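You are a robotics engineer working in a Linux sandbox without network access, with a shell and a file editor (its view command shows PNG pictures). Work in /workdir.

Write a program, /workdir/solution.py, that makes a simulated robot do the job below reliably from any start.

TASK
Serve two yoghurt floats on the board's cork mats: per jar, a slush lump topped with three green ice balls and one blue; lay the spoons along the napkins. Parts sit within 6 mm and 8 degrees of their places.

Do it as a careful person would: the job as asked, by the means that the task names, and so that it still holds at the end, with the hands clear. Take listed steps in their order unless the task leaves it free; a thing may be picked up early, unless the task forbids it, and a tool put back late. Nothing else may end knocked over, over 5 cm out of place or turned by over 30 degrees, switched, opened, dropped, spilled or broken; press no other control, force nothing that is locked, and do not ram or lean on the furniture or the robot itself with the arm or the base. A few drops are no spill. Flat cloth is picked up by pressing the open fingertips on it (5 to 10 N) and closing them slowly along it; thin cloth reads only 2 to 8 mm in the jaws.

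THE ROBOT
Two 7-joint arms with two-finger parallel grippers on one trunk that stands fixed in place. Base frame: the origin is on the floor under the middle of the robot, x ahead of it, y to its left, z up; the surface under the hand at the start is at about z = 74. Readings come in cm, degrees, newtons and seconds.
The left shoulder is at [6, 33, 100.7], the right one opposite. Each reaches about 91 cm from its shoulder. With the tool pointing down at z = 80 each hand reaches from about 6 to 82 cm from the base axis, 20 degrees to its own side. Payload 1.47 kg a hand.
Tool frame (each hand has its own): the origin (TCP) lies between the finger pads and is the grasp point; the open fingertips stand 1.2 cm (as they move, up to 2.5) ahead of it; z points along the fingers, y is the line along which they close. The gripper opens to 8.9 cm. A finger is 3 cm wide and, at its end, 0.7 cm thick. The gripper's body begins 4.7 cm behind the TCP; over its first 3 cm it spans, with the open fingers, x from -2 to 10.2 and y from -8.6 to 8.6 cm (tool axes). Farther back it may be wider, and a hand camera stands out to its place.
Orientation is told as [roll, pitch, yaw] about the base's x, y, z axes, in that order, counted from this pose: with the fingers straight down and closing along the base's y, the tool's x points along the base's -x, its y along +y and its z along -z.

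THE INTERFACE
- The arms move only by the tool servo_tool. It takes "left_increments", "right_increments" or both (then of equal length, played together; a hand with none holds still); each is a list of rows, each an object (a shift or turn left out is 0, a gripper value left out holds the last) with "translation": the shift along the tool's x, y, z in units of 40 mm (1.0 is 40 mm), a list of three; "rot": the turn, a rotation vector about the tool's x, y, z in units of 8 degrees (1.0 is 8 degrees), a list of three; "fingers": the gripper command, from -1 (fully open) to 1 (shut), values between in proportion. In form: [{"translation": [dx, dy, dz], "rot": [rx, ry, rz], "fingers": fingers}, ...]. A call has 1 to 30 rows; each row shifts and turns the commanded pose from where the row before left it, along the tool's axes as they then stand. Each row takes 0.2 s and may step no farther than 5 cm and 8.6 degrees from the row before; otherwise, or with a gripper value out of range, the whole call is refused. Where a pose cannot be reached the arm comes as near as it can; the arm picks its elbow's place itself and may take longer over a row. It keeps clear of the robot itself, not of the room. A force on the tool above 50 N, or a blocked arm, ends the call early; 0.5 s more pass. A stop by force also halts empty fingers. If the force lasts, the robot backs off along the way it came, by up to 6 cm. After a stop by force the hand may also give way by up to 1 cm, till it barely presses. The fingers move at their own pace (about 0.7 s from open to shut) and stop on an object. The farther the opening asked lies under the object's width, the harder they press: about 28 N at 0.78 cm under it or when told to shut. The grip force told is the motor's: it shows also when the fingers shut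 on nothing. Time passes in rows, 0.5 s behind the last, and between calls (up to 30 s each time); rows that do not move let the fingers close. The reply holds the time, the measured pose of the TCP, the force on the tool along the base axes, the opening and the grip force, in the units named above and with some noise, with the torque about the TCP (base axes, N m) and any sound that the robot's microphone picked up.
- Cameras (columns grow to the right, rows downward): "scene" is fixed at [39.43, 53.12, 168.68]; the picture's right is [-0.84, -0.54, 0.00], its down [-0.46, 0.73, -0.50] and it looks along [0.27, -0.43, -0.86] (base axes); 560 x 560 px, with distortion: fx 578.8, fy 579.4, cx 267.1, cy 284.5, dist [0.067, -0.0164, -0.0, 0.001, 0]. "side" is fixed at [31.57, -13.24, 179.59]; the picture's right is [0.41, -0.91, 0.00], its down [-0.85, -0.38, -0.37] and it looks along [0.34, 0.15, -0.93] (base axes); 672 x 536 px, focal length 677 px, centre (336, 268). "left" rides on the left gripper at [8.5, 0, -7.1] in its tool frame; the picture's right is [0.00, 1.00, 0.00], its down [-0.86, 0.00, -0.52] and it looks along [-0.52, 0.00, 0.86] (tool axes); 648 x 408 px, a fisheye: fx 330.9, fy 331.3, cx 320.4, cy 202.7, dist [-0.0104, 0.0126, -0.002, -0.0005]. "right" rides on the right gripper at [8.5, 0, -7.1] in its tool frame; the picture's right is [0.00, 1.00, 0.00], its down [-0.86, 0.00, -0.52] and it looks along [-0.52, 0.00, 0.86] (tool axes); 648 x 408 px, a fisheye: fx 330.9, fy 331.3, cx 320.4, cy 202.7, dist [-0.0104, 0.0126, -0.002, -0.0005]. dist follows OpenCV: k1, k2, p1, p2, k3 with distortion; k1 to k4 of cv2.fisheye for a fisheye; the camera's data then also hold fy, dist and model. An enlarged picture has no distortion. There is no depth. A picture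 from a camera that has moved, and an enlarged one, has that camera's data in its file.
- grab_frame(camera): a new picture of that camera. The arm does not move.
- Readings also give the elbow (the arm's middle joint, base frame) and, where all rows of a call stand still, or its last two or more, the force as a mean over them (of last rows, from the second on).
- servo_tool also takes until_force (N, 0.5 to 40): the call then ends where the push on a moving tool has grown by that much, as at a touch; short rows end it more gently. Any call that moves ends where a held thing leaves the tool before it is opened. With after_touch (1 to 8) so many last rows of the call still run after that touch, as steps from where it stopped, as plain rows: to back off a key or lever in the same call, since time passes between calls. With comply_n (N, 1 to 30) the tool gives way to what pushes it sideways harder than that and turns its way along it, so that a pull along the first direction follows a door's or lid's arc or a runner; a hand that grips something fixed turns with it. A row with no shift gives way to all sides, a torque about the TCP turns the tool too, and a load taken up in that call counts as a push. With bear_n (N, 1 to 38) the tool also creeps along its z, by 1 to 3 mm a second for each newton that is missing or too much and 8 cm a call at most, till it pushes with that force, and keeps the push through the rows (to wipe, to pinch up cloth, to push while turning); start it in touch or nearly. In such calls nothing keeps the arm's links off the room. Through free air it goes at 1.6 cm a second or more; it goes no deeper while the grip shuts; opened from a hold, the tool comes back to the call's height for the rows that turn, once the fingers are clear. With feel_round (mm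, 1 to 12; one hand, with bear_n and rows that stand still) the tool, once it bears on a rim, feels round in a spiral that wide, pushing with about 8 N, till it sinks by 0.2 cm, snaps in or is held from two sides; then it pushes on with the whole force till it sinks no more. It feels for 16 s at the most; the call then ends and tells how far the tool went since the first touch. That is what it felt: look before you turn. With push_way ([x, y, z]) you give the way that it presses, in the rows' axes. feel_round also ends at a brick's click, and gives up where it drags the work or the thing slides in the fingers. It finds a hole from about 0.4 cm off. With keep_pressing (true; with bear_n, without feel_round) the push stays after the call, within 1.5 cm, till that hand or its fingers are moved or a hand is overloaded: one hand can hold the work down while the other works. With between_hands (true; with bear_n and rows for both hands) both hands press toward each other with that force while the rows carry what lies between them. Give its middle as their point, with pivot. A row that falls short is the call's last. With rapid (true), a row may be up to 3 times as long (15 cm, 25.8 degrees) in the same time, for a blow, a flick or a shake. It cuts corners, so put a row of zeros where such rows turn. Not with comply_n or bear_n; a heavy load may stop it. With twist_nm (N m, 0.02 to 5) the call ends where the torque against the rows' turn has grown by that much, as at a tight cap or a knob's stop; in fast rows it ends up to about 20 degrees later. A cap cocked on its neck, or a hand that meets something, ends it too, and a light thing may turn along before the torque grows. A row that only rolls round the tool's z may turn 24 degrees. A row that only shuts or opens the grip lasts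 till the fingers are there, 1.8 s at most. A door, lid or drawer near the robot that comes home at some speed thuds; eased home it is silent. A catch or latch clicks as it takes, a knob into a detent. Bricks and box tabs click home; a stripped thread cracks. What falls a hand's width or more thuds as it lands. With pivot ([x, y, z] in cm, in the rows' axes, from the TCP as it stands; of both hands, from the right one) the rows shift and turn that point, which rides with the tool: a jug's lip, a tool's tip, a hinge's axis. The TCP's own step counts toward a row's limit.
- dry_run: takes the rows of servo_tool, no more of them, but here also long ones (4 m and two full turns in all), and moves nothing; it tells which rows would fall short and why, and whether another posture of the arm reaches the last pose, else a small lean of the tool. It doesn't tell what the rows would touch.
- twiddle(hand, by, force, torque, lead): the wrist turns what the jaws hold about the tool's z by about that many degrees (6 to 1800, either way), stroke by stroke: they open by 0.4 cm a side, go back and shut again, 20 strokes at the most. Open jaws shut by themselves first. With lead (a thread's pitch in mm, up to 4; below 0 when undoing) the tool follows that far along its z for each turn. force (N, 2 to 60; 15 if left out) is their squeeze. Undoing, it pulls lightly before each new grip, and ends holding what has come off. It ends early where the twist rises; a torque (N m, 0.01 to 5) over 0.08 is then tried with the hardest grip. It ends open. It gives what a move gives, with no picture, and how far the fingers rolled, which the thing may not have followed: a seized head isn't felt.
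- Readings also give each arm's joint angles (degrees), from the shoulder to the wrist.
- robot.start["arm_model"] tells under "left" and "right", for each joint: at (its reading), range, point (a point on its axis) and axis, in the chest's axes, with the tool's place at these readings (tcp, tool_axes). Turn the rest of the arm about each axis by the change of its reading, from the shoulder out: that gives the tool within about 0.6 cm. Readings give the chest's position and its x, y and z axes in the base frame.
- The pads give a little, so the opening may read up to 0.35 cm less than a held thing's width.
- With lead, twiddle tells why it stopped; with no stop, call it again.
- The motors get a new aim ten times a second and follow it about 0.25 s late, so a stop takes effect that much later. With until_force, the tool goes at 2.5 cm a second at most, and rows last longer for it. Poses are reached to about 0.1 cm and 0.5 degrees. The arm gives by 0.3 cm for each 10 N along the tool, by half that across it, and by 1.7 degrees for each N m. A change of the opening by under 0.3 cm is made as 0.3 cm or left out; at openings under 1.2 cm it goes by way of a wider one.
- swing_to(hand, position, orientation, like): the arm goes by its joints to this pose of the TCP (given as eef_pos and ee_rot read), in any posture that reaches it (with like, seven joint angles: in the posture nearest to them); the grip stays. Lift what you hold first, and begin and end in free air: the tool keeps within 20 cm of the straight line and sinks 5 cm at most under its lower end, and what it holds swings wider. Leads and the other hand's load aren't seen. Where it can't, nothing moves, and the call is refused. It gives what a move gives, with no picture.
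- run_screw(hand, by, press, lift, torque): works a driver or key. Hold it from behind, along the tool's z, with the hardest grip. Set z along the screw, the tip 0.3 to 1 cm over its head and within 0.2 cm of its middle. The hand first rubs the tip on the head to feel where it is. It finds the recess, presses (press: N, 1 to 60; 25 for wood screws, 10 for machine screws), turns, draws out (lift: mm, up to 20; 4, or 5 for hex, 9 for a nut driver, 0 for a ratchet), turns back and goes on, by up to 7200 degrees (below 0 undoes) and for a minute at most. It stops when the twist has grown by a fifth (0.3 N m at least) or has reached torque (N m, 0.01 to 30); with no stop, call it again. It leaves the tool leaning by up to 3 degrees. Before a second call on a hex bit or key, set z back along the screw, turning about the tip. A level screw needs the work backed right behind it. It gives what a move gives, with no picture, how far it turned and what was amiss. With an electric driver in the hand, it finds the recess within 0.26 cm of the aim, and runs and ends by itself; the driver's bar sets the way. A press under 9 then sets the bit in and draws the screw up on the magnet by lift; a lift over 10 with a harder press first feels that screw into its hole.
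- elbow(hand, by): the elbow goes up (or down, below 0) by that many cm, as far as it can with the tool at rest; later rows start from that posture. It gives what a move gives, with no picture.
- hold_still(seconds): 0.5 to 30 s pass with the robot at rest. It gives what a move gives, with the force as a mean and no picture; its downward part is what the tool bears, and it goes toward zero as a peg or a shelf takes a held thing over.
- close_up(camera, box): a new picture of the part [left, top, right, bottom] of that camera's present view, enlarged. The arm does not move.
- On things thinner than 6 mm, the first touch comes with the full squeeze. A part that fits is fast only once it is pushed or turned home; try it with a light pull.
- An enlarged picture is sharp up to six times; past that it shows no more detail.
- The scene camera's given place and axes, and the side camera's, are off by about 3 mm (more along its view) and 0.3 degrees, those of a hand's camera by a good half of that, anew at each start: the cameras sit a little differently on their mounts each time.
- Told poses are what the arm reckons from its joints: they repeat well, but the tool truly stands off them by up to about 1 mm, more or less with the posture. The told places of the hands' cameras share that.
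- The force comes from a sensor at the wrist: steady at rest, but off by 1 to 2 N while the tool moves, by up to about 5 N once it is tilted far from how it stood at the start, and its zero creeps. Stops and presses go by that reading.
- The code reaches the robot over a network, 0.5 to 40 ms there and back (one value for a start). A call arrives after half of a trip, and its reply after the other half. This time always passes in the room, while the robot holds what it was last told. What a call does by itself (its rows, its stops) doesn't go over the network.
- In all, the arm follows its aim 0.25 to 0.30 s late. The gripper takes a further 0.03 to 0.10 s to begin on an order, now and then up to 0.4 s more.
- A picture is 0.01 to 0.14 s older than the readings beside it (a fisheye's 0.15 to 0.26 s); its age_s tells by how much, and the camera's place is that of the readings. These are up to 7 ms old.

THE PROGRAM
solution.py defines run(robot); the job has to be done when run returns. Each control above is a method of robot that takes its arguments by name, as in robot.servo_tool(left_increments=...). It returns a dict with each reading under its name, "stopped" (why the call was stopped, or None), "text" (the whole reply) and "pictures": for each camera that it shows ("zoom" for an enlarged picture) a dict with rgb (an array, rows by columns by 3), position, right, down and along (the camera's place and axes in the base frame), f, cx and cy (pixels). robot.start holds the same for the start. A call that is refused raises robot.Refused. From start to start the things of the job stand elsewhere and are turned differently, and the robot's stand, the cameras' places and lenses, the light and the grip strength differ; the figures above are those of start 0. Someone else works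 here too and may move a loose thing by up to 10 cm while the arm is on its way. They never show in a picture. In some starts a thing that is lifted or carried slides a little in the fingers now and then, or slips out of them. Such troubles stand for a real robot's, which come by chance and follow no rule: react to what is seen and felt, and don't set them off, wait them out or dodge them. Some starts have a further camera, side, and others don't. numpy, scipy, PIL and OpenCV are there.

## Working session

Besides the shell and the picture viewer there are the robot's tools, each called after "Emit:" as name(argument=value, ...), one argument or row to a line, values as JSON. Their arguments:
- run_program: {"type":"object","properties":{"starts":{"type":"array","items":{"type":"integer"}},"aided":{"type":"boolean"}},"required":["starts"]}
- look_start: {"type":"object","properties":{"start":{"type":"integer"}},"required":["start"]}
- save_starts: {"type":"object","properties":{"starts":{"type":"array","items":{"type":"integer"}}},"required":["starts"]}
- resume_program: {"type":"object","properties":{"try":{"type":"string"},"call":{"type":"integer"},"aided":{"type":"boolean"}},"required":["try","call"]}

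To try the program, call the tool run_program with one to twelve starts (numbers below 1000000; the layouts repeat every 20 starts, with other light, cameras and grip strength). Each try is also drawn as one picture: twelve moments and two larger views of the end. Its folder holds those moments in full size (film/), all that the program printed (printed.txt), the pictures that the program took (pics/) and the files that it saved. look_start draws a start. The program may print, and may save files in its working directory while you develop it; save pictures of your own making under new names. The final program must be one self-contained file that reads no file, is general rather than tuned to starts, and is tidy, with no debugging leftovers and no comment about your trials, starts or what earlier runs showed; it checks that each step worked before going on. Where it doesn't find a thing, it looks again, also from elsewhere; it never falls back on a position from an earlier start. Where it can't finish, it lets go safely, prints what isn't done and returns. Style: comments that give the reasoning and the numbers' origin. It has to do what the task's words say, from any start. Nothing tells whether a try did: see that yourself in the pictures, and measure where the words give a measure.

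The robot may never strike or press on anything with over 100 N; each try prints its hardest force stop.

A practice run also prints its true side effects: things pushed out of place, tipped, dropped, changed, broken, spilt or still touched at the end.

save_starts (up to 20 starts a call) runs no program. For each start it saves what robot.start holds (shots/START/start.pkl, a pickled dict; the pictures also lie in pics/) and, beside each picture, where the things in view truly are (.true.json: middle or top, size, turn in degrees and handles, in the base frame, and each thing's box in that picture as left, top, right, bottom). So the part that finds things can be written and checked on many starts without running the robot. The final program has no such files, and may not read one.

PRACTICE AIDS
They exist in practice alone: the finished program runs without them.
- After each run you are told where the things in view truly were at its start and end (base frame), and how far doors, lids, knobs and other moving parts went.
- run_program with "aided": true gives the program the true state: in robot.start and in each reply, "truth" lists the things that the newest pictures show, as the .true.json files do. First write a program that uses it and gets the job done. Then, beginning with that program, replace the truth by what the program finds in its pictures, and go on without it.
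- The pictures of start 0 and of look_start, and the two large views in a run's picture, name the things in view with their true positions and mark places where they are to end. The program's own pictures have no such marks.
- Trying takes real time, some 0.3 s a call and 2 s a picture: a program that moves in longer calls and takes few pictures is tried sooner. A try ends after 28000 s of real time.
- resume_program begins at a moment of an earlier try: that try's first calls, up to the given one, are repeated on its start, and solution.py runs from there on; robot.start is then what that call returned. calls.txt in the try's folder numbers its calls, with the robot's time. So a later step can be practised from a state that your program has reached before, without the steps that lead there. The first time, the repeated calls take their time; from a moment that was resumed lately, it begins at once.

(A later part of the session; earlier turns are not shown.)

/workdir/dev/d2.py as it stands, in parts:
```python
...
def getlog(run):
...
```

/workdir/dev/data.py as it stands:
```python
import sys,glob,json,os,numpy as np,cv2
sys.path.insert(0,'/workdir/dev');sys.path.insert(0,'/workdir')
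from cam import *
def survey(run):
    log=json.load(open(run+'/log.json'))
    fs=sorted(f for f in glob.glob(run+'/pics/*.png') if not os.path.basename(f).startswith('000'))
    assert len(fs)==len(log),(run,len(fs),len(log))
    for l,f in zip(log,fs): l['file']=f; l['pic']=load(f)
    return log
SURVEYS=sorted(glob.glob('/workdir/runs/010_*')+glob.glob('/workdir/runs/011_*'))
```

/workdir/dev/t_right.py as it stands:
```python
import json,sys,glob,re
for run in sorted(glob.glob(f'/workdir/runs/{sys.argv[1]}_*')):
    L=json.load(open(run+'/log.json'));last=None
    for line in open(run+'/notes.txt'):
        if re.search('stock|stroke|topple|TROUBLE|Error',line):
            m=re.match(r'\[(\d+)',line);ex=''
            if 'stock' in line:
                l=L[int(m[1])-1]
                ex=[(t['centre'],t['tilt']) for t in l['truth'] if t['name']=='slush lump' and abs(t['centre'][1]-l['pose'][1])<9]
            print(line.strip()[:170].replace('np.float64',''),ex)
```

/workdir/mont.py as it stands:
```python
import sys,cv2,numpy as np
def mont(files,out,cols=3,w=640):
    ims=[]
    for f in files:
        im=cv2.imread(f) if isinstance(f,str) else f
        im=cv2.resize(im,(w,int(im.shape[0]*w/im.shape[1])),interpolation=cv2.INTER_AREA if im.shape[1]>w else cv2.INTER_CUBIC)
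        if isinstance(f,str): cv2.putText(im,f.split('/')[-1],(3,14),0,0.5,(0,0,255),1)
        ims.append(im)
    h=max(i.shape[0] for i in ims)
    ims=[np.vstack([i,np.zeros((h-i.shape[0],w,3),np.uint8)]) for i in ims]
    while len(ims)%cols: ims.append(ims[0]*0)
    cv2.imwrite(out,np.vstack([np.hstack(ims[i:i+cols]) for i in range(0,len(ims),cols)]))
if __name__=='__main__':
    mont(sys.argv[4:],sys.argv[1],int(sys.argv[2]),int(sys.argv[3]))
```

View /workdir/runs/037_start337/film.png

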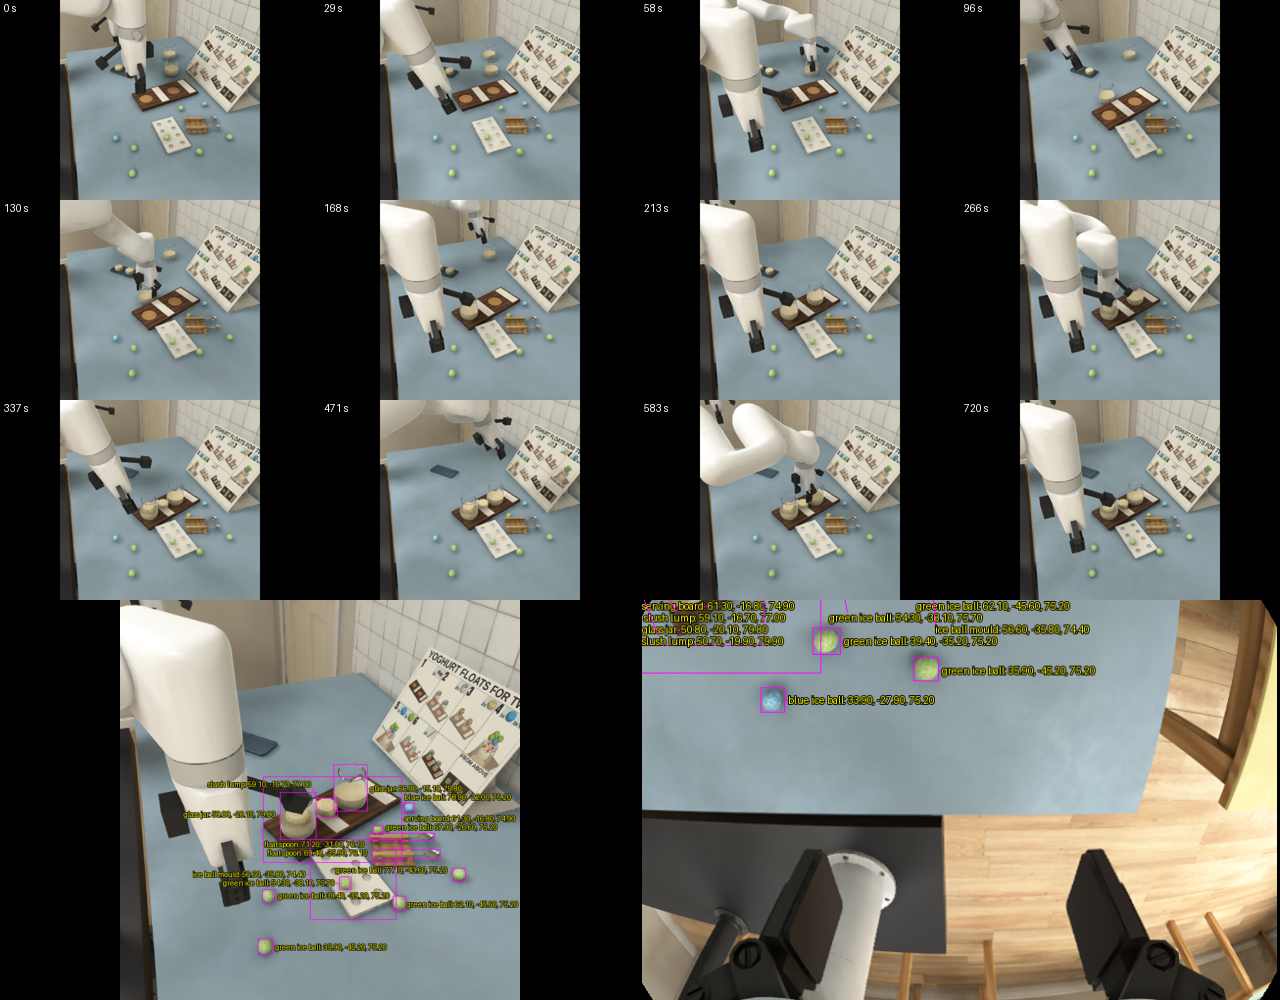

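```bash
cd /workdir && sed -n 28,52p runs/037_start337/calls.txt | cut -c1-260; ls runs/037_start337/ runs/037_start337/film; cat runs/037_start337/printed.txt | head -20; cat dev/d2.py
```

```text
28 41.6 s servo_tool
29 42.6 s hold_still
30 42.6 s grab_frame
31 43.9 s servo_tool
32 47.1 s servo_tool
33 48.1 s hold_still
34 48.1 s grab_frame
35 49.3 s servo_tool
36 51.3 s servo_tool
37 52.3 s hold_still
38 52.4 s grab_frame
39 53.5 s servo_tool
40 58.3 s servo_tool
41 59.7 s servo_tool
42 60.7 s hold_still
43 62.9 s servo_tool
44 67.0 s servo_tool
45 68.4 s servo_tool
46 70.7 s servo_tool
47 72.1 s servo_tool
48 72.9 s servo_tool
49 74.1 s servo_tool
50 77.6 s servo_tool
51 78.7 s hold_still
52 78.7 s grab_frame
runs/037_start337/:
calls.txt
film
film.png
log.json
notes.txt
pics
printed.txt
solution.py

runs/037_start337/film:
00_0s.png
01_29s.png
02_58s.png
03_96s.png
04_130s.png
05_168s.png
06_213s.png
07_266s.png
08_337s.png
09_471s.png
10_583s.png
11_720s.png
Looking again: the jar slipped out of the fingers.
Looking again: the lump is not in the fingers.
Looking again: the lump is not where it was.
Looking again: the lump is not where it was.
Looking again: the lump is not where it was.
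Looking again: the lump is not where it was.
Looking again: the lump is not where it was.
Looking again: the lump is not where it was.
Not done: lump in jar 2, green ball in jar 1, green ball in jar 1, green ball in jar 1, blue ball in jar 1, green ball in jar 2, green ball in jar 2, green ball in jar 2, blue ball in jar 2, spoon 1, spoon 2
from data import *
import lib as S,time
from mont import mont
np.set_printoptions(precision=2,suppress=True,linewidth=220)
NAME={'glass jar':'jar','slush lump':'lump','green ice ball':'green','blue ice ball':'blue','float spoon':'spoon','serving board':'board'}
def getlog(run):
    run=run if run.startswith('/') else '/workdir/runs/'+run
    log=json.load(open(run+'/log.json'))
    fs=sorted(f for f in glob.glob(run+'/pics/*.png') if not os.path.basename(f).startswith('000'))
    fs.sort(key=lambda f:int(os.path.basename(f).split('_')[0]))
    if len(fs)==len(log)+1: fs=fs[1:]
    assert len(fs)==len(log),(run,len(fs),len(log))
    tun={}
    for l,f in zip(log,fs):
        l['file']=f
        if l['tuning']: tun[l['hand']]=l['tuning']
    for l in log: l['tuning']=tun.get(l['hand'])
    return log
def view(l,cal=True):
    v=S.View(load(l['file']),np.array(l['pose']),l['gap'])
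    return v.calibrate(*map(np.array,l['tuning'])) if cal else v
def sweep(log,i=0):
    out=[]
    for h in S.HANDS:
        vs=[view(l,False) for l in log[i:i+8] if l['hand']==h]
        f=S.fit(vs,S.finger_outline,[0,0,0],[.5,.5,.5],[.3,.3,.3]);c=S.table_cast(vs)
        out+=[v.calibrate(f.place,c) for v in vs]
    return out
def truths(l,kind): return [np.r_[t['centre'],t['yaw']] for t in l['truth'] or [] if NAME.get(t['name'])==kind]
def crop(v,p,r,size=300):
    c=v.project(np.array(p[:3],float));k=r*v.picture['f']/np.linalg.norm(v.eye-p[:3]);s=size/(2*k)
    M=np.array([[s,0,size/2-s*c[0]],[0,s,size/2-s*c[1]]])
    im=cv2.warpAffine(np.asarray(v.picture['rgb'])[...,::-1].copy(),M,(size,size),flags=cv2.INTER_CUBIC)
    def draw(edges,col=(0,0,255)):
        for e in edges:
            for q in v.project(e.points)[::2]: cv2.circle(im,tuple(np.rint(M@np.r_[q,1]).astype(int)),1,col,-1)
    return im,draw
```

```bash
cd /workdir/dev && cat > t1.py <<'E'
from d2 import *
log=getlog('037_start337')
for i in (8,9,10,11,12,13,14,15,16,17,18):
    l=log[i];print(i,l['t'],l['hand'],np.array(l['pose']),[(t['name'],t['centre'],t['yaw'],t['tilt']) for t in l['truth'] if t['name'] in('serving board','glass jar','ice ball mould')])
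ims=[cv2.imread(log[i]['file']) for i in (8,9,10,36,50,51)]
cv2.imwrite('/tmp/a.png',np.vstack([np.hstack(ims[i:i+2]) for i in (0,2,4)]))
E
python t1.py
```

```text
8 None left [ 47.22  -6.9   89.63 -10.1   16.1   -0.  ] [('serving board', [64.3, -7.0, 74.9], 5.0, 0), ('glass jar', [83.3, 30.5, 78.6], 162.0, 0), ('glass jar', [76.1, 11.4, 78.6], 36.0, 0), ('ice ball mould', [55.6, -33.1, 74.4], -90.0, 0)]
9 None left [ 70.13  13.09  88.43 -14.9   15.8    0.1 ] [('serving board', [64.3, -7.0, 74.9], 5.0, 0), ('glass jar', [83.3, 30.5, 78.6], 162.0, 0), ('glass jar', [76.1, 11.4, 78.6], 36.0, 0)]
10 None left [ 75.69  11.43  86.75 -15.     8.3   -0.  ] [('serving board', [64.3, -7.0, 74.9], 5.0, 0), ('glass jar', [83.3, 30.5, 78.6], 162.0, 0), ('glass jar', [76.1, 11.4, 78.6], 36.0, 0)]
11 None left [ 38.23  37.99 101.65  -0.2   18.2   -0.  ] [('serving board', [61.3, -16.8, 74.9], 18.0, 0), ('glass jar', [83.3, 30.5, 78.6], 162.0, 0), ('glass jar', [53.9, -7.8, 78.6], 12.0, 0), ('ice ball mould', [56.6, -35.8, 74.4], -85.0, 0)]
12 None right [ 38.12 -38.   101.62   0.    18.     0.3 ] [('serving board', [61.3, -16.8, 74.9], 18.0, 0), ('glass jar', [83.3, 30.5, 78.6], 162.0, 0), ('glass jar', [53.9, -7.8, 78.6], 12.0, 0), ('ice ball mould', [56.6, -35.8, 74.4], -85.0, 0)]
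13 None left [ 64.49  38.05 100.95  -0.2   25.9    0.2 ] [('serving board', [61.3, -16.8, 74.9], 18.0, 0), ('glass jar', [83.3, 30.5, 78.6], 162.0, 0), ('glass jar', [53.9, -7.8, 78.6], 12.0, 0)]
14 None right [ 64.47 -38.06 100.86  -0.3   25.9   -0.1 ] [('serving board', [61.3, -16.8, 74.9], 18.0, 0), ('glass jar', [83.3, 30.5, 78.6], 162.0, 0), ('glass jar', [53.9, -7.8, 78.6], 12.0, 0)]
15 None left [ 65.59  12.82 100.86  -9.6   26.3   -0.1 ] [('serving board', [61.3, -16.8, 74.9], 18.0, 0), ('glass jar', [83.3, 30.5, 78.6], 162.0, 0), ('glass jar', [53.9, -7.8, 78.6], 12.0, 0)]
16 None right [ 65.46 -12.85 100.93  10.    25.8   -0.1 ] [('serving board', [61.3, -16.8, 74.9], 18.0, 0), ('glass jar', [83.3, 30.5, 78.6], 162.0, 0), ('glass jar', [53.9, -7.8, 78.6], 12.0, 0)]
17 None right [ 39.2  -13.02 101.51  10.3   18.3   -0.  ] [('serving board', [61.3, -16.8, 74.9], 18.0, 0), ('glass jar', [83.3, 30.5, 78.6], 162.0, 0), ('glass jar', [53.9, -7.8, 78.6], 12.0, 0)]
18 None left [ 39.23  13.08 101.73 -10.1   17.9    0.3 ] [('serving board', [61.3, -16.8, 74.9], 18.0, 0), ('glass jar', [83.3, 30.5, 78.6], 162.0, 0), ('glass jar', [53.9, -7.8, 78.6], 12.0, 0)]
```

View /tmp/a.png

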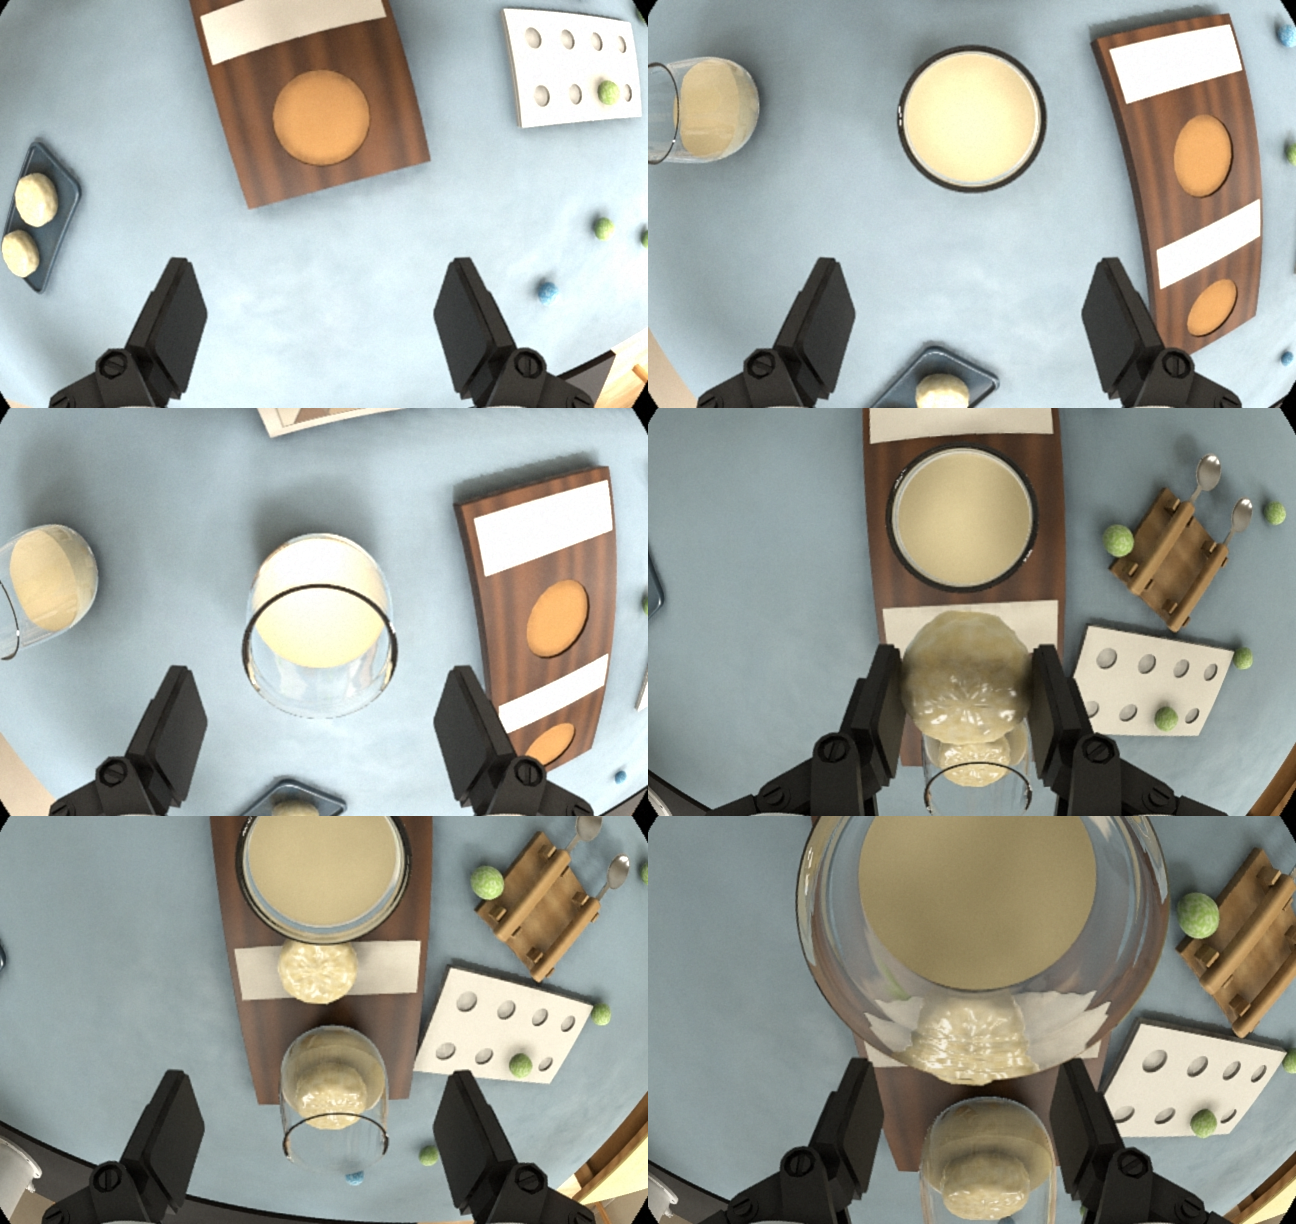

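```bash
cd /workdir && grep -vE "rim|board|swing|check" runs/037_start379/notes.txt | cut -c1-200 | sed -n 1,62p; echo; grep -vE "rim|swing" runs/037_start169/notes.txt | cut -c1-200 | grep -A28 "plan spoon 1"|grep -v stock; grep -h "down" runs/0{16,21,22,37}*/notes.txt | awk '{print $(NF-3)}' | tr '\n' ' '
```

```text
[0 t0] clear 8.88 8.88 
[8 t38] survey [ 41.07  -2.27  75.68 191.1 ] [2, 2, 6, 2, 2]
[8 t38] plan jar 1 left [66.15 18.15 78.6   0.  ] 0.0 345.0 0.0 -0.0
[11 t67] took [66.18 18.07 78.6   0.  ] [0.   0.   1.15] 7.88 27.9
[12 t78] down True [-0.01 -0.02  0.02  0.    0.    0.2 ]
[12 t78] release [ 51.86  -0.12  80.96 -30.     0.     0.2 ] 7.88 28.1 [ 0.1 -0.2 -2.5]
[13 t86] plan jar 2 right [71.36 -2.71 78.6   0.  ] 8.0 30.0 8.0 -0.48
[16 t115] took [71.29 -2.77 78.6   0.  ] [ 0.04 -0.    1.12] 7.92 27.8
   servo: stopped in row 6 (right hand): the held thing left the tool; the commanded pose is now the measured one [] 119.1
TROUBLE the jar slipped out of the fingers
[16 t119] clear 8.88 0.0 
[24 t156] survey [ 41.06  -2.28  75.69 191.11] [2, 2, 6, 2, 2]
[26 t179] stock off []
[26 t179] plan jar 2 right [69.59 -5.3  78.6   0.  ] 8.0 30.0 8.0 -0.45
[29 t209] took [69.51 -5.36 78.6   0.  ] [0.04 0.   1.08] 7.84 27.9
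[30 t222] down True [-0.04 -0.    0.07  0.1   0.4  -0.3 ]
[30 t222] release [36.01 -3.3  80.94 45.1   8.4  -0.3 ] 7.84 28.1 [ 0.1  0.  -2.5]
[31 t230] plan lump in jar 1 left [58.35 29.18 75.75  0.04] 0.0 330.0 0.0 -0.03
[33 t248] took [58.33 29.13 75.75  0.04] [-0.04 -0.    2.22] 4.68 6.2
[34 t255] inhand [-0.04 -0.    2.22] 0.9 0.76
   servo: stopped in row 4 (left hand): the held thing left the tool; the commanded pose is now the measured one [] 256.5
TROUBLE the lump slipped out of the fingers
[35 t258] clear 4.4 8.88 
[44 t287] survey [ 41.06  -2.28  75.7  191.14] [2, 2, 6, 2, 2]
[46 t304] stock off []
[48 t313] stock off []
[48 t313] plan lump in jar 1 right [38.65 17.01 75.3  -0.02] 0.0 60.0 0.0 -0.0
[50 t329] took [38.79 16.95 75.3   0.  ] [-0.   -0.    2.16] 4.72 6.8
   servo: stopped in row 5 (right hand): the held thing left the tool; the commanded pose is now the measured one [] 331.1
TROUBLE the lump slipped out of the fingers
[51 t332] clear 8.88 4.52 
[60 t365] survey [ 41.07  -2.28  75.69 191.09] [2, 2, 6, 2, 2]
[62 t382] stock off []
[64 t392] stock off []
[64 t392] plan lump in jar 1 right [39.27 18.81 75.3   0.  ] 0.0 60.0 0.0 -0.0
[66 t408] took [39.46 18.72 75.3  -0.01] [-0.01 -0.    2.18] 4.72 6.4
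[67 t415] inhand [-0.01 -0.    2.18] None 0.34
TROUBLE the lump is not in the fingers
[67 t415] clear 8.88 4.72 
[68 t432] down True [-0.05  0.04 -0.02 -0.1  -0.2  -0.3 ]
[68 t432] release [39.42 18.76 77.46 59.9  -0.2  -0.3 ] 4.72 6.2 [0.4 0.  0.4]
[76 t468] survey [ 41.07  -2.27  75.7  191.11] [2, 2, 6, 2, 2]
[78 t486] stock off []
[80 t496] stock off []
[80 t496] plan lump in jar 1 right [39.25 18.81 75.3   0.  ] 0.0 60.0 0.0 -0.0
TROUBLE the lump is not where it was
[82 t505] clear 8.88 6.56 
[90 t540] survey [ 41.07  -2.27  75.7  191.15] [2, 2, 6, 2, 2]
[92 t558] stock off []
[94 t568] stock off []
[94 t568] plan lump in jar 1 right [33.15 22.14 75.3  -0.  ] 0.0 60.0 0.0 -0.0
[96 t584] took [33.23 22.14 75.3  -0.  ] [-0.03 -0.    2.18] 4.72 7.1
[97 t592] inhand [-0.03 -0.    2.18] 0.38 0.4
[97 t598] aim [ 0.02 -0.01  4.66] [0. 0.] []
[97 t598] release [51.94 -0.18 87.02 29.9   0.4  -0.2 ] 4.72 6.3 [ 0.2  0.7 -0.1]
[98 t604] stock [0.46 0.85] off 0.97 []
[98 t621] stroke [50.56  0.    0.  ] [-0.35 -0.7   0.  ] 0.05 -0.4 2.0 [0.6 1.  2.5]
[99 t626] stock [0.02 0.08] off 0.08 []
[99 t626] plan lump in jar 2 left [57.   37.06 75.75  0.04] 0.0 0.0 0.0 -0.0
[101 t649] took [57.03 37.02 75.75  0.03] [-0.05  0.    2.24] 4.72 6.6
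[102 t658] inhand [-0.05  0.    2.24] 0.15 0.84
[102 t666] aim [-0.02  0.    4.9 ] [0. 0.] []

[82 t1108] plan spoon 1 right [ 71.78 -31.84  76.1  273.12] (-2.8, 90.0, 24.0, 0.0) 90.0 24.0 -1.54
[83 t1112] board [ 0.12 -0.16  0.01 -0.1 ] 1.0 0.47
[85 t1126] took [ 71.66 -31.77  76.1  273.13] [2.4  0.   3.93] 1.12 22.9
[86 t1139] board [-0.01  0.04  0.    0.  ] 0.98 0.24
[86 t1149] down True [ 0.02  0.06  0.02 -0.24 -0.2   0.1 ]
[86 t1149] release [58.4   1.82 78.85 -6.9  23.8   0.1 ] 1.08 22.8 [-0.9 -0.7 -0.1]
[87 t1156] board [ 0.02 -0.01  0.01 -0.01] 0.94 0.55
[87 t1156] check spoon 1 [ 0.06  0.03 -0.03 -0.01]
[87 t1156] plan spoon 2 right [ 71.52 -26.6   76.1  272.89] (-2.8, 90.0, 24.0, 0.0) 90.0 24.0 -1.78
[88 t1160] board [0.02 0.02 0.01 0.  ] 0.93 0.57
[90 t1173] took [ 71.41 -26.6   76.1  273.08] [ 2.5  -0.    3.92] 1.12 23.1
   servo: stopped in row 5 (right hand): the held thing left the tool; the commanded pose is now the measured one [] 1175.7
TROUBLE the spoon slipped out of the fingers
[90 t1176] clear 8.84 0.0 
[98 t1205] survey [ 61.61  -1.58  75.7  263.95] [2, 0, 0, 0, 2]
[99 t1216] board [-0.06  0.05  0.   -0.47] 0.88 0.46
[99 t1216] check jar 1 [  -0.06   -0.04   -0.   -263.47]
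[101 t1238] board [ 0.13 -0.3  -0.01 -0.2 ] 0.95 0.69
[101 t1238] check jar 2 [  -0.16    0.03    0.   -263.28]
[103 t1258] board [-0.14  0.32  0.01  0.19] 0.93 0.53
[103 t1258] check spoon 1 [ 0.15 -0.   -0.01 -0.11]
[103 t1258] plan spoon 2 right [ 70.28 -20.6   74.5  289.17] (-2.8, 90.0, 24.0, 0.0) 90.0 24.0 -3.63
[104 t1267] board [ 0.13 -0.29 -0.01 -0.2 ] 0.93 0.57
[106 t1280] took [ 70.23 -21.06  74.5  288.97] [ 2.38 -0.    3.95] 1.12 22.7
[107 t1285] board [-0.05 -0.07  0.    0.01] 0.89 0.24
[107 t1296] down True [ 0.04 -0.02  0.11  0.03  0.1  -0.2 ]
[107 t1296] release [ 56.53 -14.3   78.95  -6.7   24.1   -0.2 ] 1.12 22.7 [-1.1 -0.4 -0.6]
-0.2 -0.3 0.2 -0.23 0.37 0.3 0.1 0.2 -0.01 -0.21 -0.1 0.1 -0.2 0.1 -0.31 0. -0.2 -0.27 0.13 0.2 -0.1 0.1 -0.03 0. -0.33 0.1 -0.1 0.2 -0.08 0.02 -0.1 0. 0.2 0.4 -0.1 0.3 0.07 0.07 0.1 -0.2 0.12 -0.1 -0.4 -0.2 0.2 0. -0.1 -0.2 0. 0.2 0. -0.4 -0.03 0.27 -0.2 -0.3 0.02 0.02 -0.2 -0.3 0.28 0.38 0.1 -0.1 0.48 0.19 -0.1 -0.2 -0.46 -0.06 -0.3 -0.2 -0.24 0.03 0. -0.1 -0.17 0.3 -0.2 0.1 -0.2 0.22 -0.1 0.2 0.18 -0.18 0.2 0.1 -0.1 -0.39 -0.2 -0.11 0.1 0.1 -0.2 -0.1 -0.14 0.42 0. 0.1 -0.1 0.06 0.16 0.1 0. -0.2 -0.06 -0.4 -0.05 -0.1 -0.4 -0.45 -0.05 
```

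```bash
cd /workdir/dev && cat > t1.py <<'E'
from d2 import *
log=getlog('037_start169')
for i in (88,89,92,93,104,105,107,108):
    l=log[i];print(i,l['hand'],np.array(l['pose']),[(t['centre'],t['yaw'],t['tilt']) for t in l['truth'] if t['name'] in('float spoon',)])
ims=[cv2.imread(log[i]['file']) for i in (88,89,104,105,106,107)]
cv2.imwrite('/tmp/a.png',np.vstack([np.hstack(ims[i:i+2]) for i in (0,2,4)]))
E
python t1.py; cd ..; grep -h "down" runs/0{16,21,22,37}*/notes.txt | sed 's/.*\[ *\([-0-9. ]*\)\]$/\1/' | awk '{print $3}' | sort -n | tr '\n' ' '; echo; grep -h inhand runs/0{16,21,22,37}*/notes.txt | awk '{print $(NF-1)}' | sort -n | tail -25 | tr '\n' ' '
```

```text
88 right [ 67.64 -26.88  89.97   2.8   24.1    0.1 ] [([71.4, -26.4, 76.1], -87.0, 0), ([62.1, 1.4, 76.2], -97.0, 0)]
89 right [ 67.64 -26.74  83.72   2.8   24.1    0.2 ] [([71.4, -26.4, 76.1], -87.0, 0), ([62.1, 1.4, 76.2], -97.0, 0)]
92 left [ 64.47  38.04 100.86  -0.1   26.     0.2 ] [([70.2, -20.8, 74.5], 109.0, 180), ([62.1, 1.4, 76.2], -97.0, 0)]
93 right [ 64.5  -38.03 101.     0.    26.2   -0.  ] [([70.2, -20.8, 74.5], 109.0, 180), ([62.1, 1.4, 76.2], -97.0, 0)]
104 right [ 66.68 -21.79  89.97  19.4   24.2    0.3 ] [([70.2, -20.8, 74.5], 109.0, 180), ([62.1, 1.4, 76.2], -97.0, 0)]
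105 right [ 66.62 -22.3   82.15  19.2   23.8   -0.3 ] [([70.2, -20.8, 74.5], 109.0, 180), ([62.1, 1.4, 76.2], -97.0, 0)]
107 right [ 54.08 -14.09  91.06  -6.5   16.1    0.1 ] [([60.2, -14.4, 76.2], 84.0, 180), ([62.1, 1.4, 76.2], -97.0, 0)]
108 left [56.64  8.98 89.67  0.1  16.    0.2 ] [([60.2, -14.4, 76.2], 84.0, 180), ([62.1, 1.4, 76.2], -97.0, 0)]
-0.1 -0.09 -0.08 -0.07 -0.07 -0.06 -0.06 -0.05 -0.05 -0.04 -0.04 -0.04 -0.03 -0.03 -0.03 -0.02 -0.02 -0.02 -0.02 -0.01 -0.01 -0.01 -0.01 -0.01 -0.01 -0.01 -0.01 -0.01 -0.01 -0.01 -0. -0. -0. -0. -0. -0. -0. -0. -0. 0. 0. 0. 0. 0. 0. 0. 0.01 0.01 0.01 0.01 0.01 0.01 0.01 0.01 0.01 0.01 0.01 0.01 0.01 0.02 0.02 0.02 0.02 0.02 0.02 0.02 0.02 0.02 0.02 0.02 0.03 0.03 0.03 0.03 0.03 0.03 0.03 0.03 0.03 0.03 0.03 0.03 0.04 0.04 0.05 0.05 0.05 0.05 0.05 0.05 0.05 0.06 0.06 0.06 0.06 0.07 0.07 0.07 0.08 0.08 0.08 0.08 0.1 0.11 0.11 0.34 0.48 0.49 0.51 0.52 0.56 0.62 0.73 
0.19 0.2 0.21 0.21 0.21 0.22 0.24 0.25 0.26 0.26 0.26 0.29 0.29 0.3 0.36 0.37 0.37 0.38 0.39 0.39 0.4 0.41 0.42 0.9 1.1 
```

View /tmp/a.png

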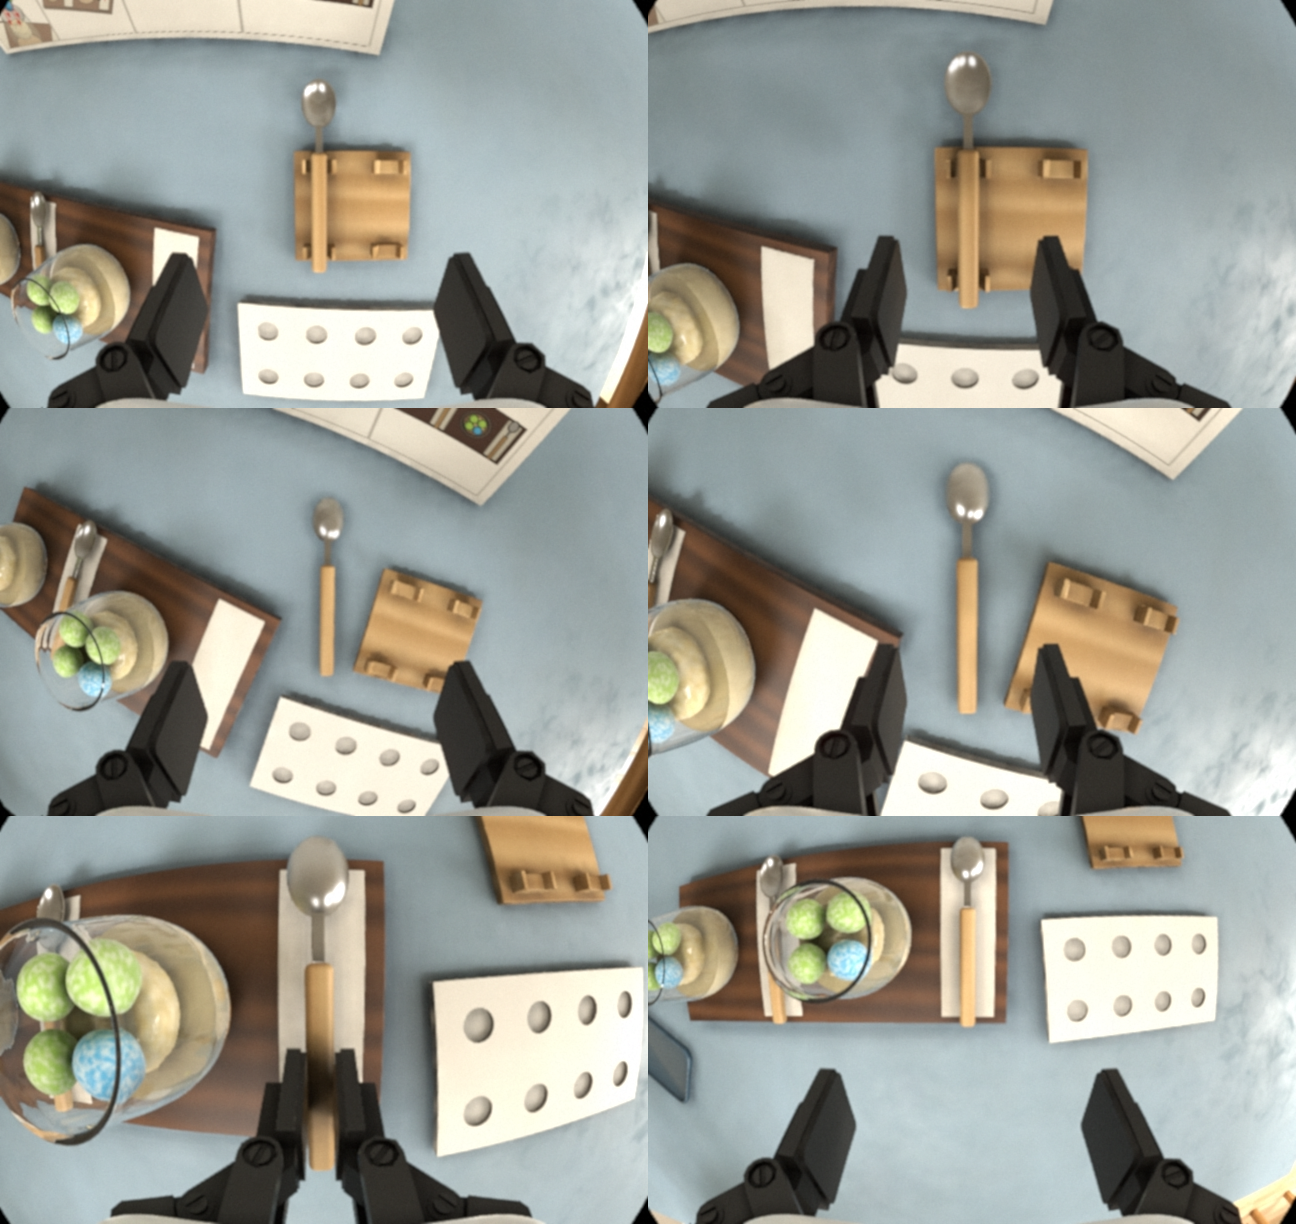

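```bash
cd /workdir/dev && cat t_ldrop.py; python t_ldrop.py 037; cd ..; grep -vE "rim|swing" runs/037_start295/notes.txt | grep -B6 -A6 "no stroke" | cut -c1-160; for r in runs/037*; do echo -n "$(grep -c ' stroke' $r/notes.txt) "; done; echo; grep -h took runs/037*/notes.txt | awk '$(NF-1)>2 && $(NF-1)<2.7 {print $(NF-1), $NF}' | sort | uniq -c | awk '{printf "%s:%s/%s ",$1,$2,$3}'
```

```text
from d2 import *
import re
for run in sorted(glob.glob('/workdir/runs/01[5-9]_*')+glob.glob('/workdir/runs/0[2-9]*')) if len(sys.argv)<2 else sys.argv[1:]:
    try: log=json.load(open(run+'/log.json'))
    except Exception: continue
    for i,l in enumerate(log[:-1]):
        if l.get('load') and l['load'][0]=='lump' and 'put_in_jar' in l['by'] and l['truth']:
            h=[t for t in l['truth'] if t['name']=='slush lump' and t['centre'][2]>84]
            n=log[i+1];J=truths(n,'jar')
            if not J or not h: continue
            J=min(J,key=lambda j:S.apart(j,l['pose']))
            t=[t for t in n['truth'] if t['name']=='slush lump' and S.apart(t['centre'],J)<3]
            if not t: print(run[-12:],'lost');continue
            e=np.array(t[0]['centre'])-J[:3];hd=l['pose'][3]
            print(run[-12:],'inhand tilt',h[0]['tilt'],'pose tilt',round(l['pose'][4]),'mid',np.round(l['load'][1],2),'yaw-head',round(S.wrap(h[0]['yaw']-hd)),'| fwd %.2f side %.2f z %.1f tilt %d'%(e@S.unit(hd),e@S.unit(hd+90),e[2],t[0]['tilt']),'dyaw',round(S.wrap(t[0]['yaw']-h[0]['yaw'])))
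[20 t160] took [49.38 25.97 75.75  0.03] [-0.06  0.    2.22] 4.8 5.2
[21 t168] inhand [-0.06  0.    2.22] 0.21 0.95
[21 t174] aim [0.02 0.03 4.93] [0. 0.] []
[21 t174] release [ 38.36   9.11  86.95 -29.7    0.3    0.2 ] 4.8 5.3 [ 0.2  0.2 -0.2]
[22 t180] stock [-0.62  0.62] off 0.87 [(np.float64(309.0989147920432), 45.0)]
[22 t180] topple (array([ 37.85,   9.31,  86.24, -36.49,   8.  ,  -8.  ]), array([ 37.14,  10.02,  85.94, -36.49,   8.  ,  -8.  ]))
[22 t194] no stroke False -0.6 [ 0.  -0.3  0. ]
[23 t199] stock [-0.35  0.73] off 0.81 [(np.float64(315.94322070271625), 45.0)]
[23 t199] topple (array([ 38.09,   9.46,  86.17, -51.48,   8.  ,   0.  ]), array([ 37.66,  10.36,  85.87, -51.48,   8.  ,   0.  ]))
[23 t213] no stroke False -0.6 [ 0.3 -0.3  0.1]
[24 t217] stock [-0.71  0.53] off 0.88 []
[24 t231] stroke [-51.49   0.     0.  ] [ 0.65 -0.45  0.  ] -0.07 0.0 1.8 [-0.6  0.4  2.8]
[25 t236] stock [-0.2   0.22] off 0.29 []
[25 t249] stroke [-51.5   0.    0. ] [ 0.2 -0.2  0. ] -0.09 0.6 2.4 [-0.2  0.5  2.6]
[26 t253] stock [ 0.05 -0.01] off 0.05 []
[26 t253] plan lump in jar 2 left [49.68 33.98 75.75  0.04] 0.0 0.0 0.0 -0.0
18 14 24 11 13 16 15 1 12 15 9 19 
1:2.27/0.1 2:2.27/0.2 7:2.27/0.4 2:2.27/0.7 1:2.28/0.0 5:2.28/0.1 3:2.28/0.2 3:2.28/0.3 2:2.28/0.4 2:2.28/0.5 3:2.28/0.6 1:2.28/0.7 1:2.28/0.8 1:2.28/0.9 1:2.3/0.1 1:2.3/0.2 1:2.31/0.0 1:2.31/0.1 2:2.31/0.2 1:2.31/0.4 1:2.31/0.7 2:2.32/0.0 4:2.32/0.1 5:2.32/0.2 3:2.32/0.3 7:2.32/0.4 2:2.32/0.5 5:2.32/0.6 1:2.32/0.7 1:2.32/0.9 1:2.33/0.0 3:2.33/0.1 3:2.33/0.2 5:2.33/0.3 1:2.33/0.4 1:2.33/0.5 1:2.33/0.6 1:2.33/0.7 
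```

```bash
cd /workdir/dev && python t_ldrop.py ../runs/037*; python t_right.py 037 2>&1 | grep -B1 -A1 "45.0" | head -20
```

```text
037_start106 inhand tilt 16 pose tilt 16 mid [-0.09  0.    2.31] yaw-head -56 | fwd 0.28 side -0.00 z 0.1 tilt 0 dyaw -23
037_start106 inhand tilt 16 pose tilt 16 mid [-0.06  0.    2.16] yaw-head -41 | fwd 0.11 side -0.40 z 1.2 tilt 96 dyaw 86
037_start148 inhand tilt 16 pose tilt 16 mid [ 0.02 -0.    2.25] yaw-head -137 | fwd 0.45 side 0.03 z 0.1 tilt 0 dyaw -16
037_start148 inhand tilt 16 pose tilt 16 mid [-0.09  0.    2.22] yaw-head -102 | fwd -0.57 side 0.28 z 0.1 tilt 0 dyaw 1
037_start169 inhand tilt 16 pose tilt 16 mid [-0.01  0.    2.21] yaw-head -124 | fwd 0.22 side 0.82 z 1.2 tilt 96 dyaw -95
037_start169 inhand tilt 16 pose tilt 16 mid [-0.09 -0.    2.17] yaw-head -109 | fwd -0.99 side 0.12 z 1.3 tilt 90 dyaw -37
037_start190 inhand tilt 16 pose tilt 16 mid [-0.03 -0.    2.24] yaw-head -133 | fwd 0.17 side 0.91 z 0.1 tilt 0 dyaw 0
037_start190 inhand tilt 16 pose tilt 16 mid [-0.01  0.    2.24] yaw-head -89 | fwd -0.12 side -0.99 z 0.1 tilt 0 dyaw -2
037_start274 inhand tilt 16 pose tilt 16 mid [0.06 0.   2.2 ] yaw-head -53 | fwd 0.76 side 0.67 z 0.1 tilt 0 dyaw -24
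037_start274 inhand tilt 16 pose tilt 16 mid [ 0.04 -0.    2.2 ] yaw-head -82 | fwd -0.19 side 0.12 z 0.1 tilt 0 dyaw 4
037_start295 inhand tilt 16 pose tilt 16 mid [-0.06  0.    2.22] yaw-head -48 | fwd -0.91 side 0.17 z 1.1 tilt 46 dyaw 6
037_start295 inhand tilt 16 pose tilt 16 mid [-0.05 -0.    2.21] yaw-head -91 | fwd 0.04 side 0.14 z 0.1 tilt 0 dyaw -2
037_start316 inhand tilt 7 pose tilt 16 mid [-0.05  0.    2.31] yaw-head -134 | fwd -0.86 side 0.08 z 0.1 tilt 0 dyaw -11
037_start316 inhand tilt 16 pose tilt 16 mid [-0.01 -0.    2.18] yaw-head -115 | fwd -0.30 side 0.34 z 0.1 tilt 0 dyaw 3
037_start337 inhand tilt 8 pose tilt 16 mid [-0.04 -0.    2.29] yaw-head -37 | fwd 0.14 side 0.71 z 0.1 tilt 0 dyaw -13
037_start337 lost
037_start358 inhand tilt 16 pose tilt 16 mid [-0.   -0.    2.21] yaw-head -56 | fwd 0.43 side 0.32 z 0.1 tilt 0 dyaw -1
037_start358 inhand tilt 16 pose tilt 16 mid [ 0.03 -0.    2.2 ] yaw-head -100 | fwd 0.21 side 0.24 z 0.1 tilt 0 dyaw -1
037_start379 lost
037_start379 lost
037_start379 inhand tilt 16 pose tilt 16 mid [-0.03 -0.    2.18] yaw-head 121 | fwd 0.89 side 0.52 z 0.1 tilt 0 dyaw -3
037_start379 inhand tilt 16 pose tilt 16 mid [-0.05  0.    2.24] yaw-head -81 | fwd 0.99 side -0.43 z 0.1 tilt 0 dyaw -8
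037_start400 inhand tilt 8 pose tilt 16 mid [-0.13  0.    2.53] yaw-head -64 | fwd 0.10 side -0.98 z 0.1 tilt 0 dyaw 9
037_start400 inhand tilt 8 pose tilt 16 mid [-0.07 -0.    2.29] yaw-head -79 | fwd 0.48 side 0.13 z 0.1 tilt 0 dyaw 3
037_start421 inhand tilt 16 pose tilt 16 mid [0.08 0.   2.15] yaw-head -122 | fwd 1.17 side -0.11 z 1.3 tilt 66 dyaw 14
037_start421 inhand tilt 16 pose tilt 16 mid [ 0.   -0.    2.24] yaw-head -93 | fwd -0.30 side -0.29 z 0.1 tilt 0 dyaw -4
[24 t257] stroke [-127.45    8.      0.  ] [1.66 1.44 0.  ] -0.22 0.5 1.8 [-0.8 -1.1  1.7] 
[25 t261] stock [-1.2  -0.87] off 1.49 [((238.18530730117246), 45.0)] [([61.8, 8.8, 81.0], 54)]
[25 t261] topple (array([  62.  ,    8.79,   86.24, -127.54,   -8.  ,    8.  ]), array([  61.68,    8.56,   86.12, -127.54,   -8.  ,    8.  ])) 
[25 t279] stroke [-127.54   -8.      8.  ] [-0.32 -0.23 -0.12] -0.21 0.7 1.5 [0.1 0.3 2. ] 
[26 t285] stock [-1.15 -0.87] off 1.44 [((261.4580011547087), 45.0)] [([61.8, 8.8, 81.0], 54)]
[26 t285] topple (array([  62.09,    8.79,   86.25, -127.52,   -8.  ,    8.  ]), array([  61.77,    8.55,   86.13, -127.52,   -8.  ,    8.  ])) 
[26 t303] stroke [-127.52   -8.      8.  ] [-0.32 -0.24 -0.12] -0.19 0.4 1.4 [0.  0.2 2.1] 
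[27 t308] stock [-0.98 -0.88] off 1.31 [((304.57363177527606), 45.0)] [([61.8, 8.8, 80.9], 53)]
[27 t308] topple (array([  62.27,    8.76,   86.17, -127.53,   -8.  ,    0.  ]), array([  61.97,    8.5 ,   86.05, -127.53,   -8.  ,    0.  ])) 
[27 t324] stroke [-127.53   -8.      0.  ] [-0.3  -0.27 -0.12] -0.15 0.0 2.9 [0.2 0.  2.3] 
[28 t330] stock [-0.93 -0.58] off 1.1 [((393.4100744456763), 45.0)] [([61.8, 8.8, 80.9], 50)]
[28 t330] topple (array([  62.38,    8.89,   86.17, -142.53,   -8.  ,    0.  ]), array([  61.79,    8.52,   85.96, -142.53,   -8.  ,    0.  ])) 
--
[27 t234] stock [-0.51 -0.8 ] off 0.95 [] [([56.3, 4.4, 79.9], 0), ([40.3, 8.3, 79.9], 0)]
[27 t254] stroke [-64.39   0.     0.  ] [0.45 0.65 0.  ] -0.05 0.5 2.5 [-0.7 -0.8  3.1] 
[28 t259] stock [-0.1  -0.19] off 0.21 [] [([40.7, 9.0, 79.9], 0)]
--
[85 t934] stock [-0.03  0.15] [-1.47  1.36] [1.31 1.5 ] [-1.45 -1.37] [ 1.1  -1.09] off 0.15 0.28 0.28 0.27 0.19 [] [([61.4, 9.1, 79.9], 0), ([45.5, 8.9, 79.9], 0)]
[22 t180] stock [-0.62  0.62] off 0.87 [((309.0989147920432), 45.0)] [([37.7, 9.6, 80.9], 46)]
[22 t180] topple (array([ 37.85,   9.31,  86.24, -36.49,   8.  ,  -8.  ]), array([ 37.14,  10.02,  85.94, -36.49,   8.  ,  -8.  ])) 
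```

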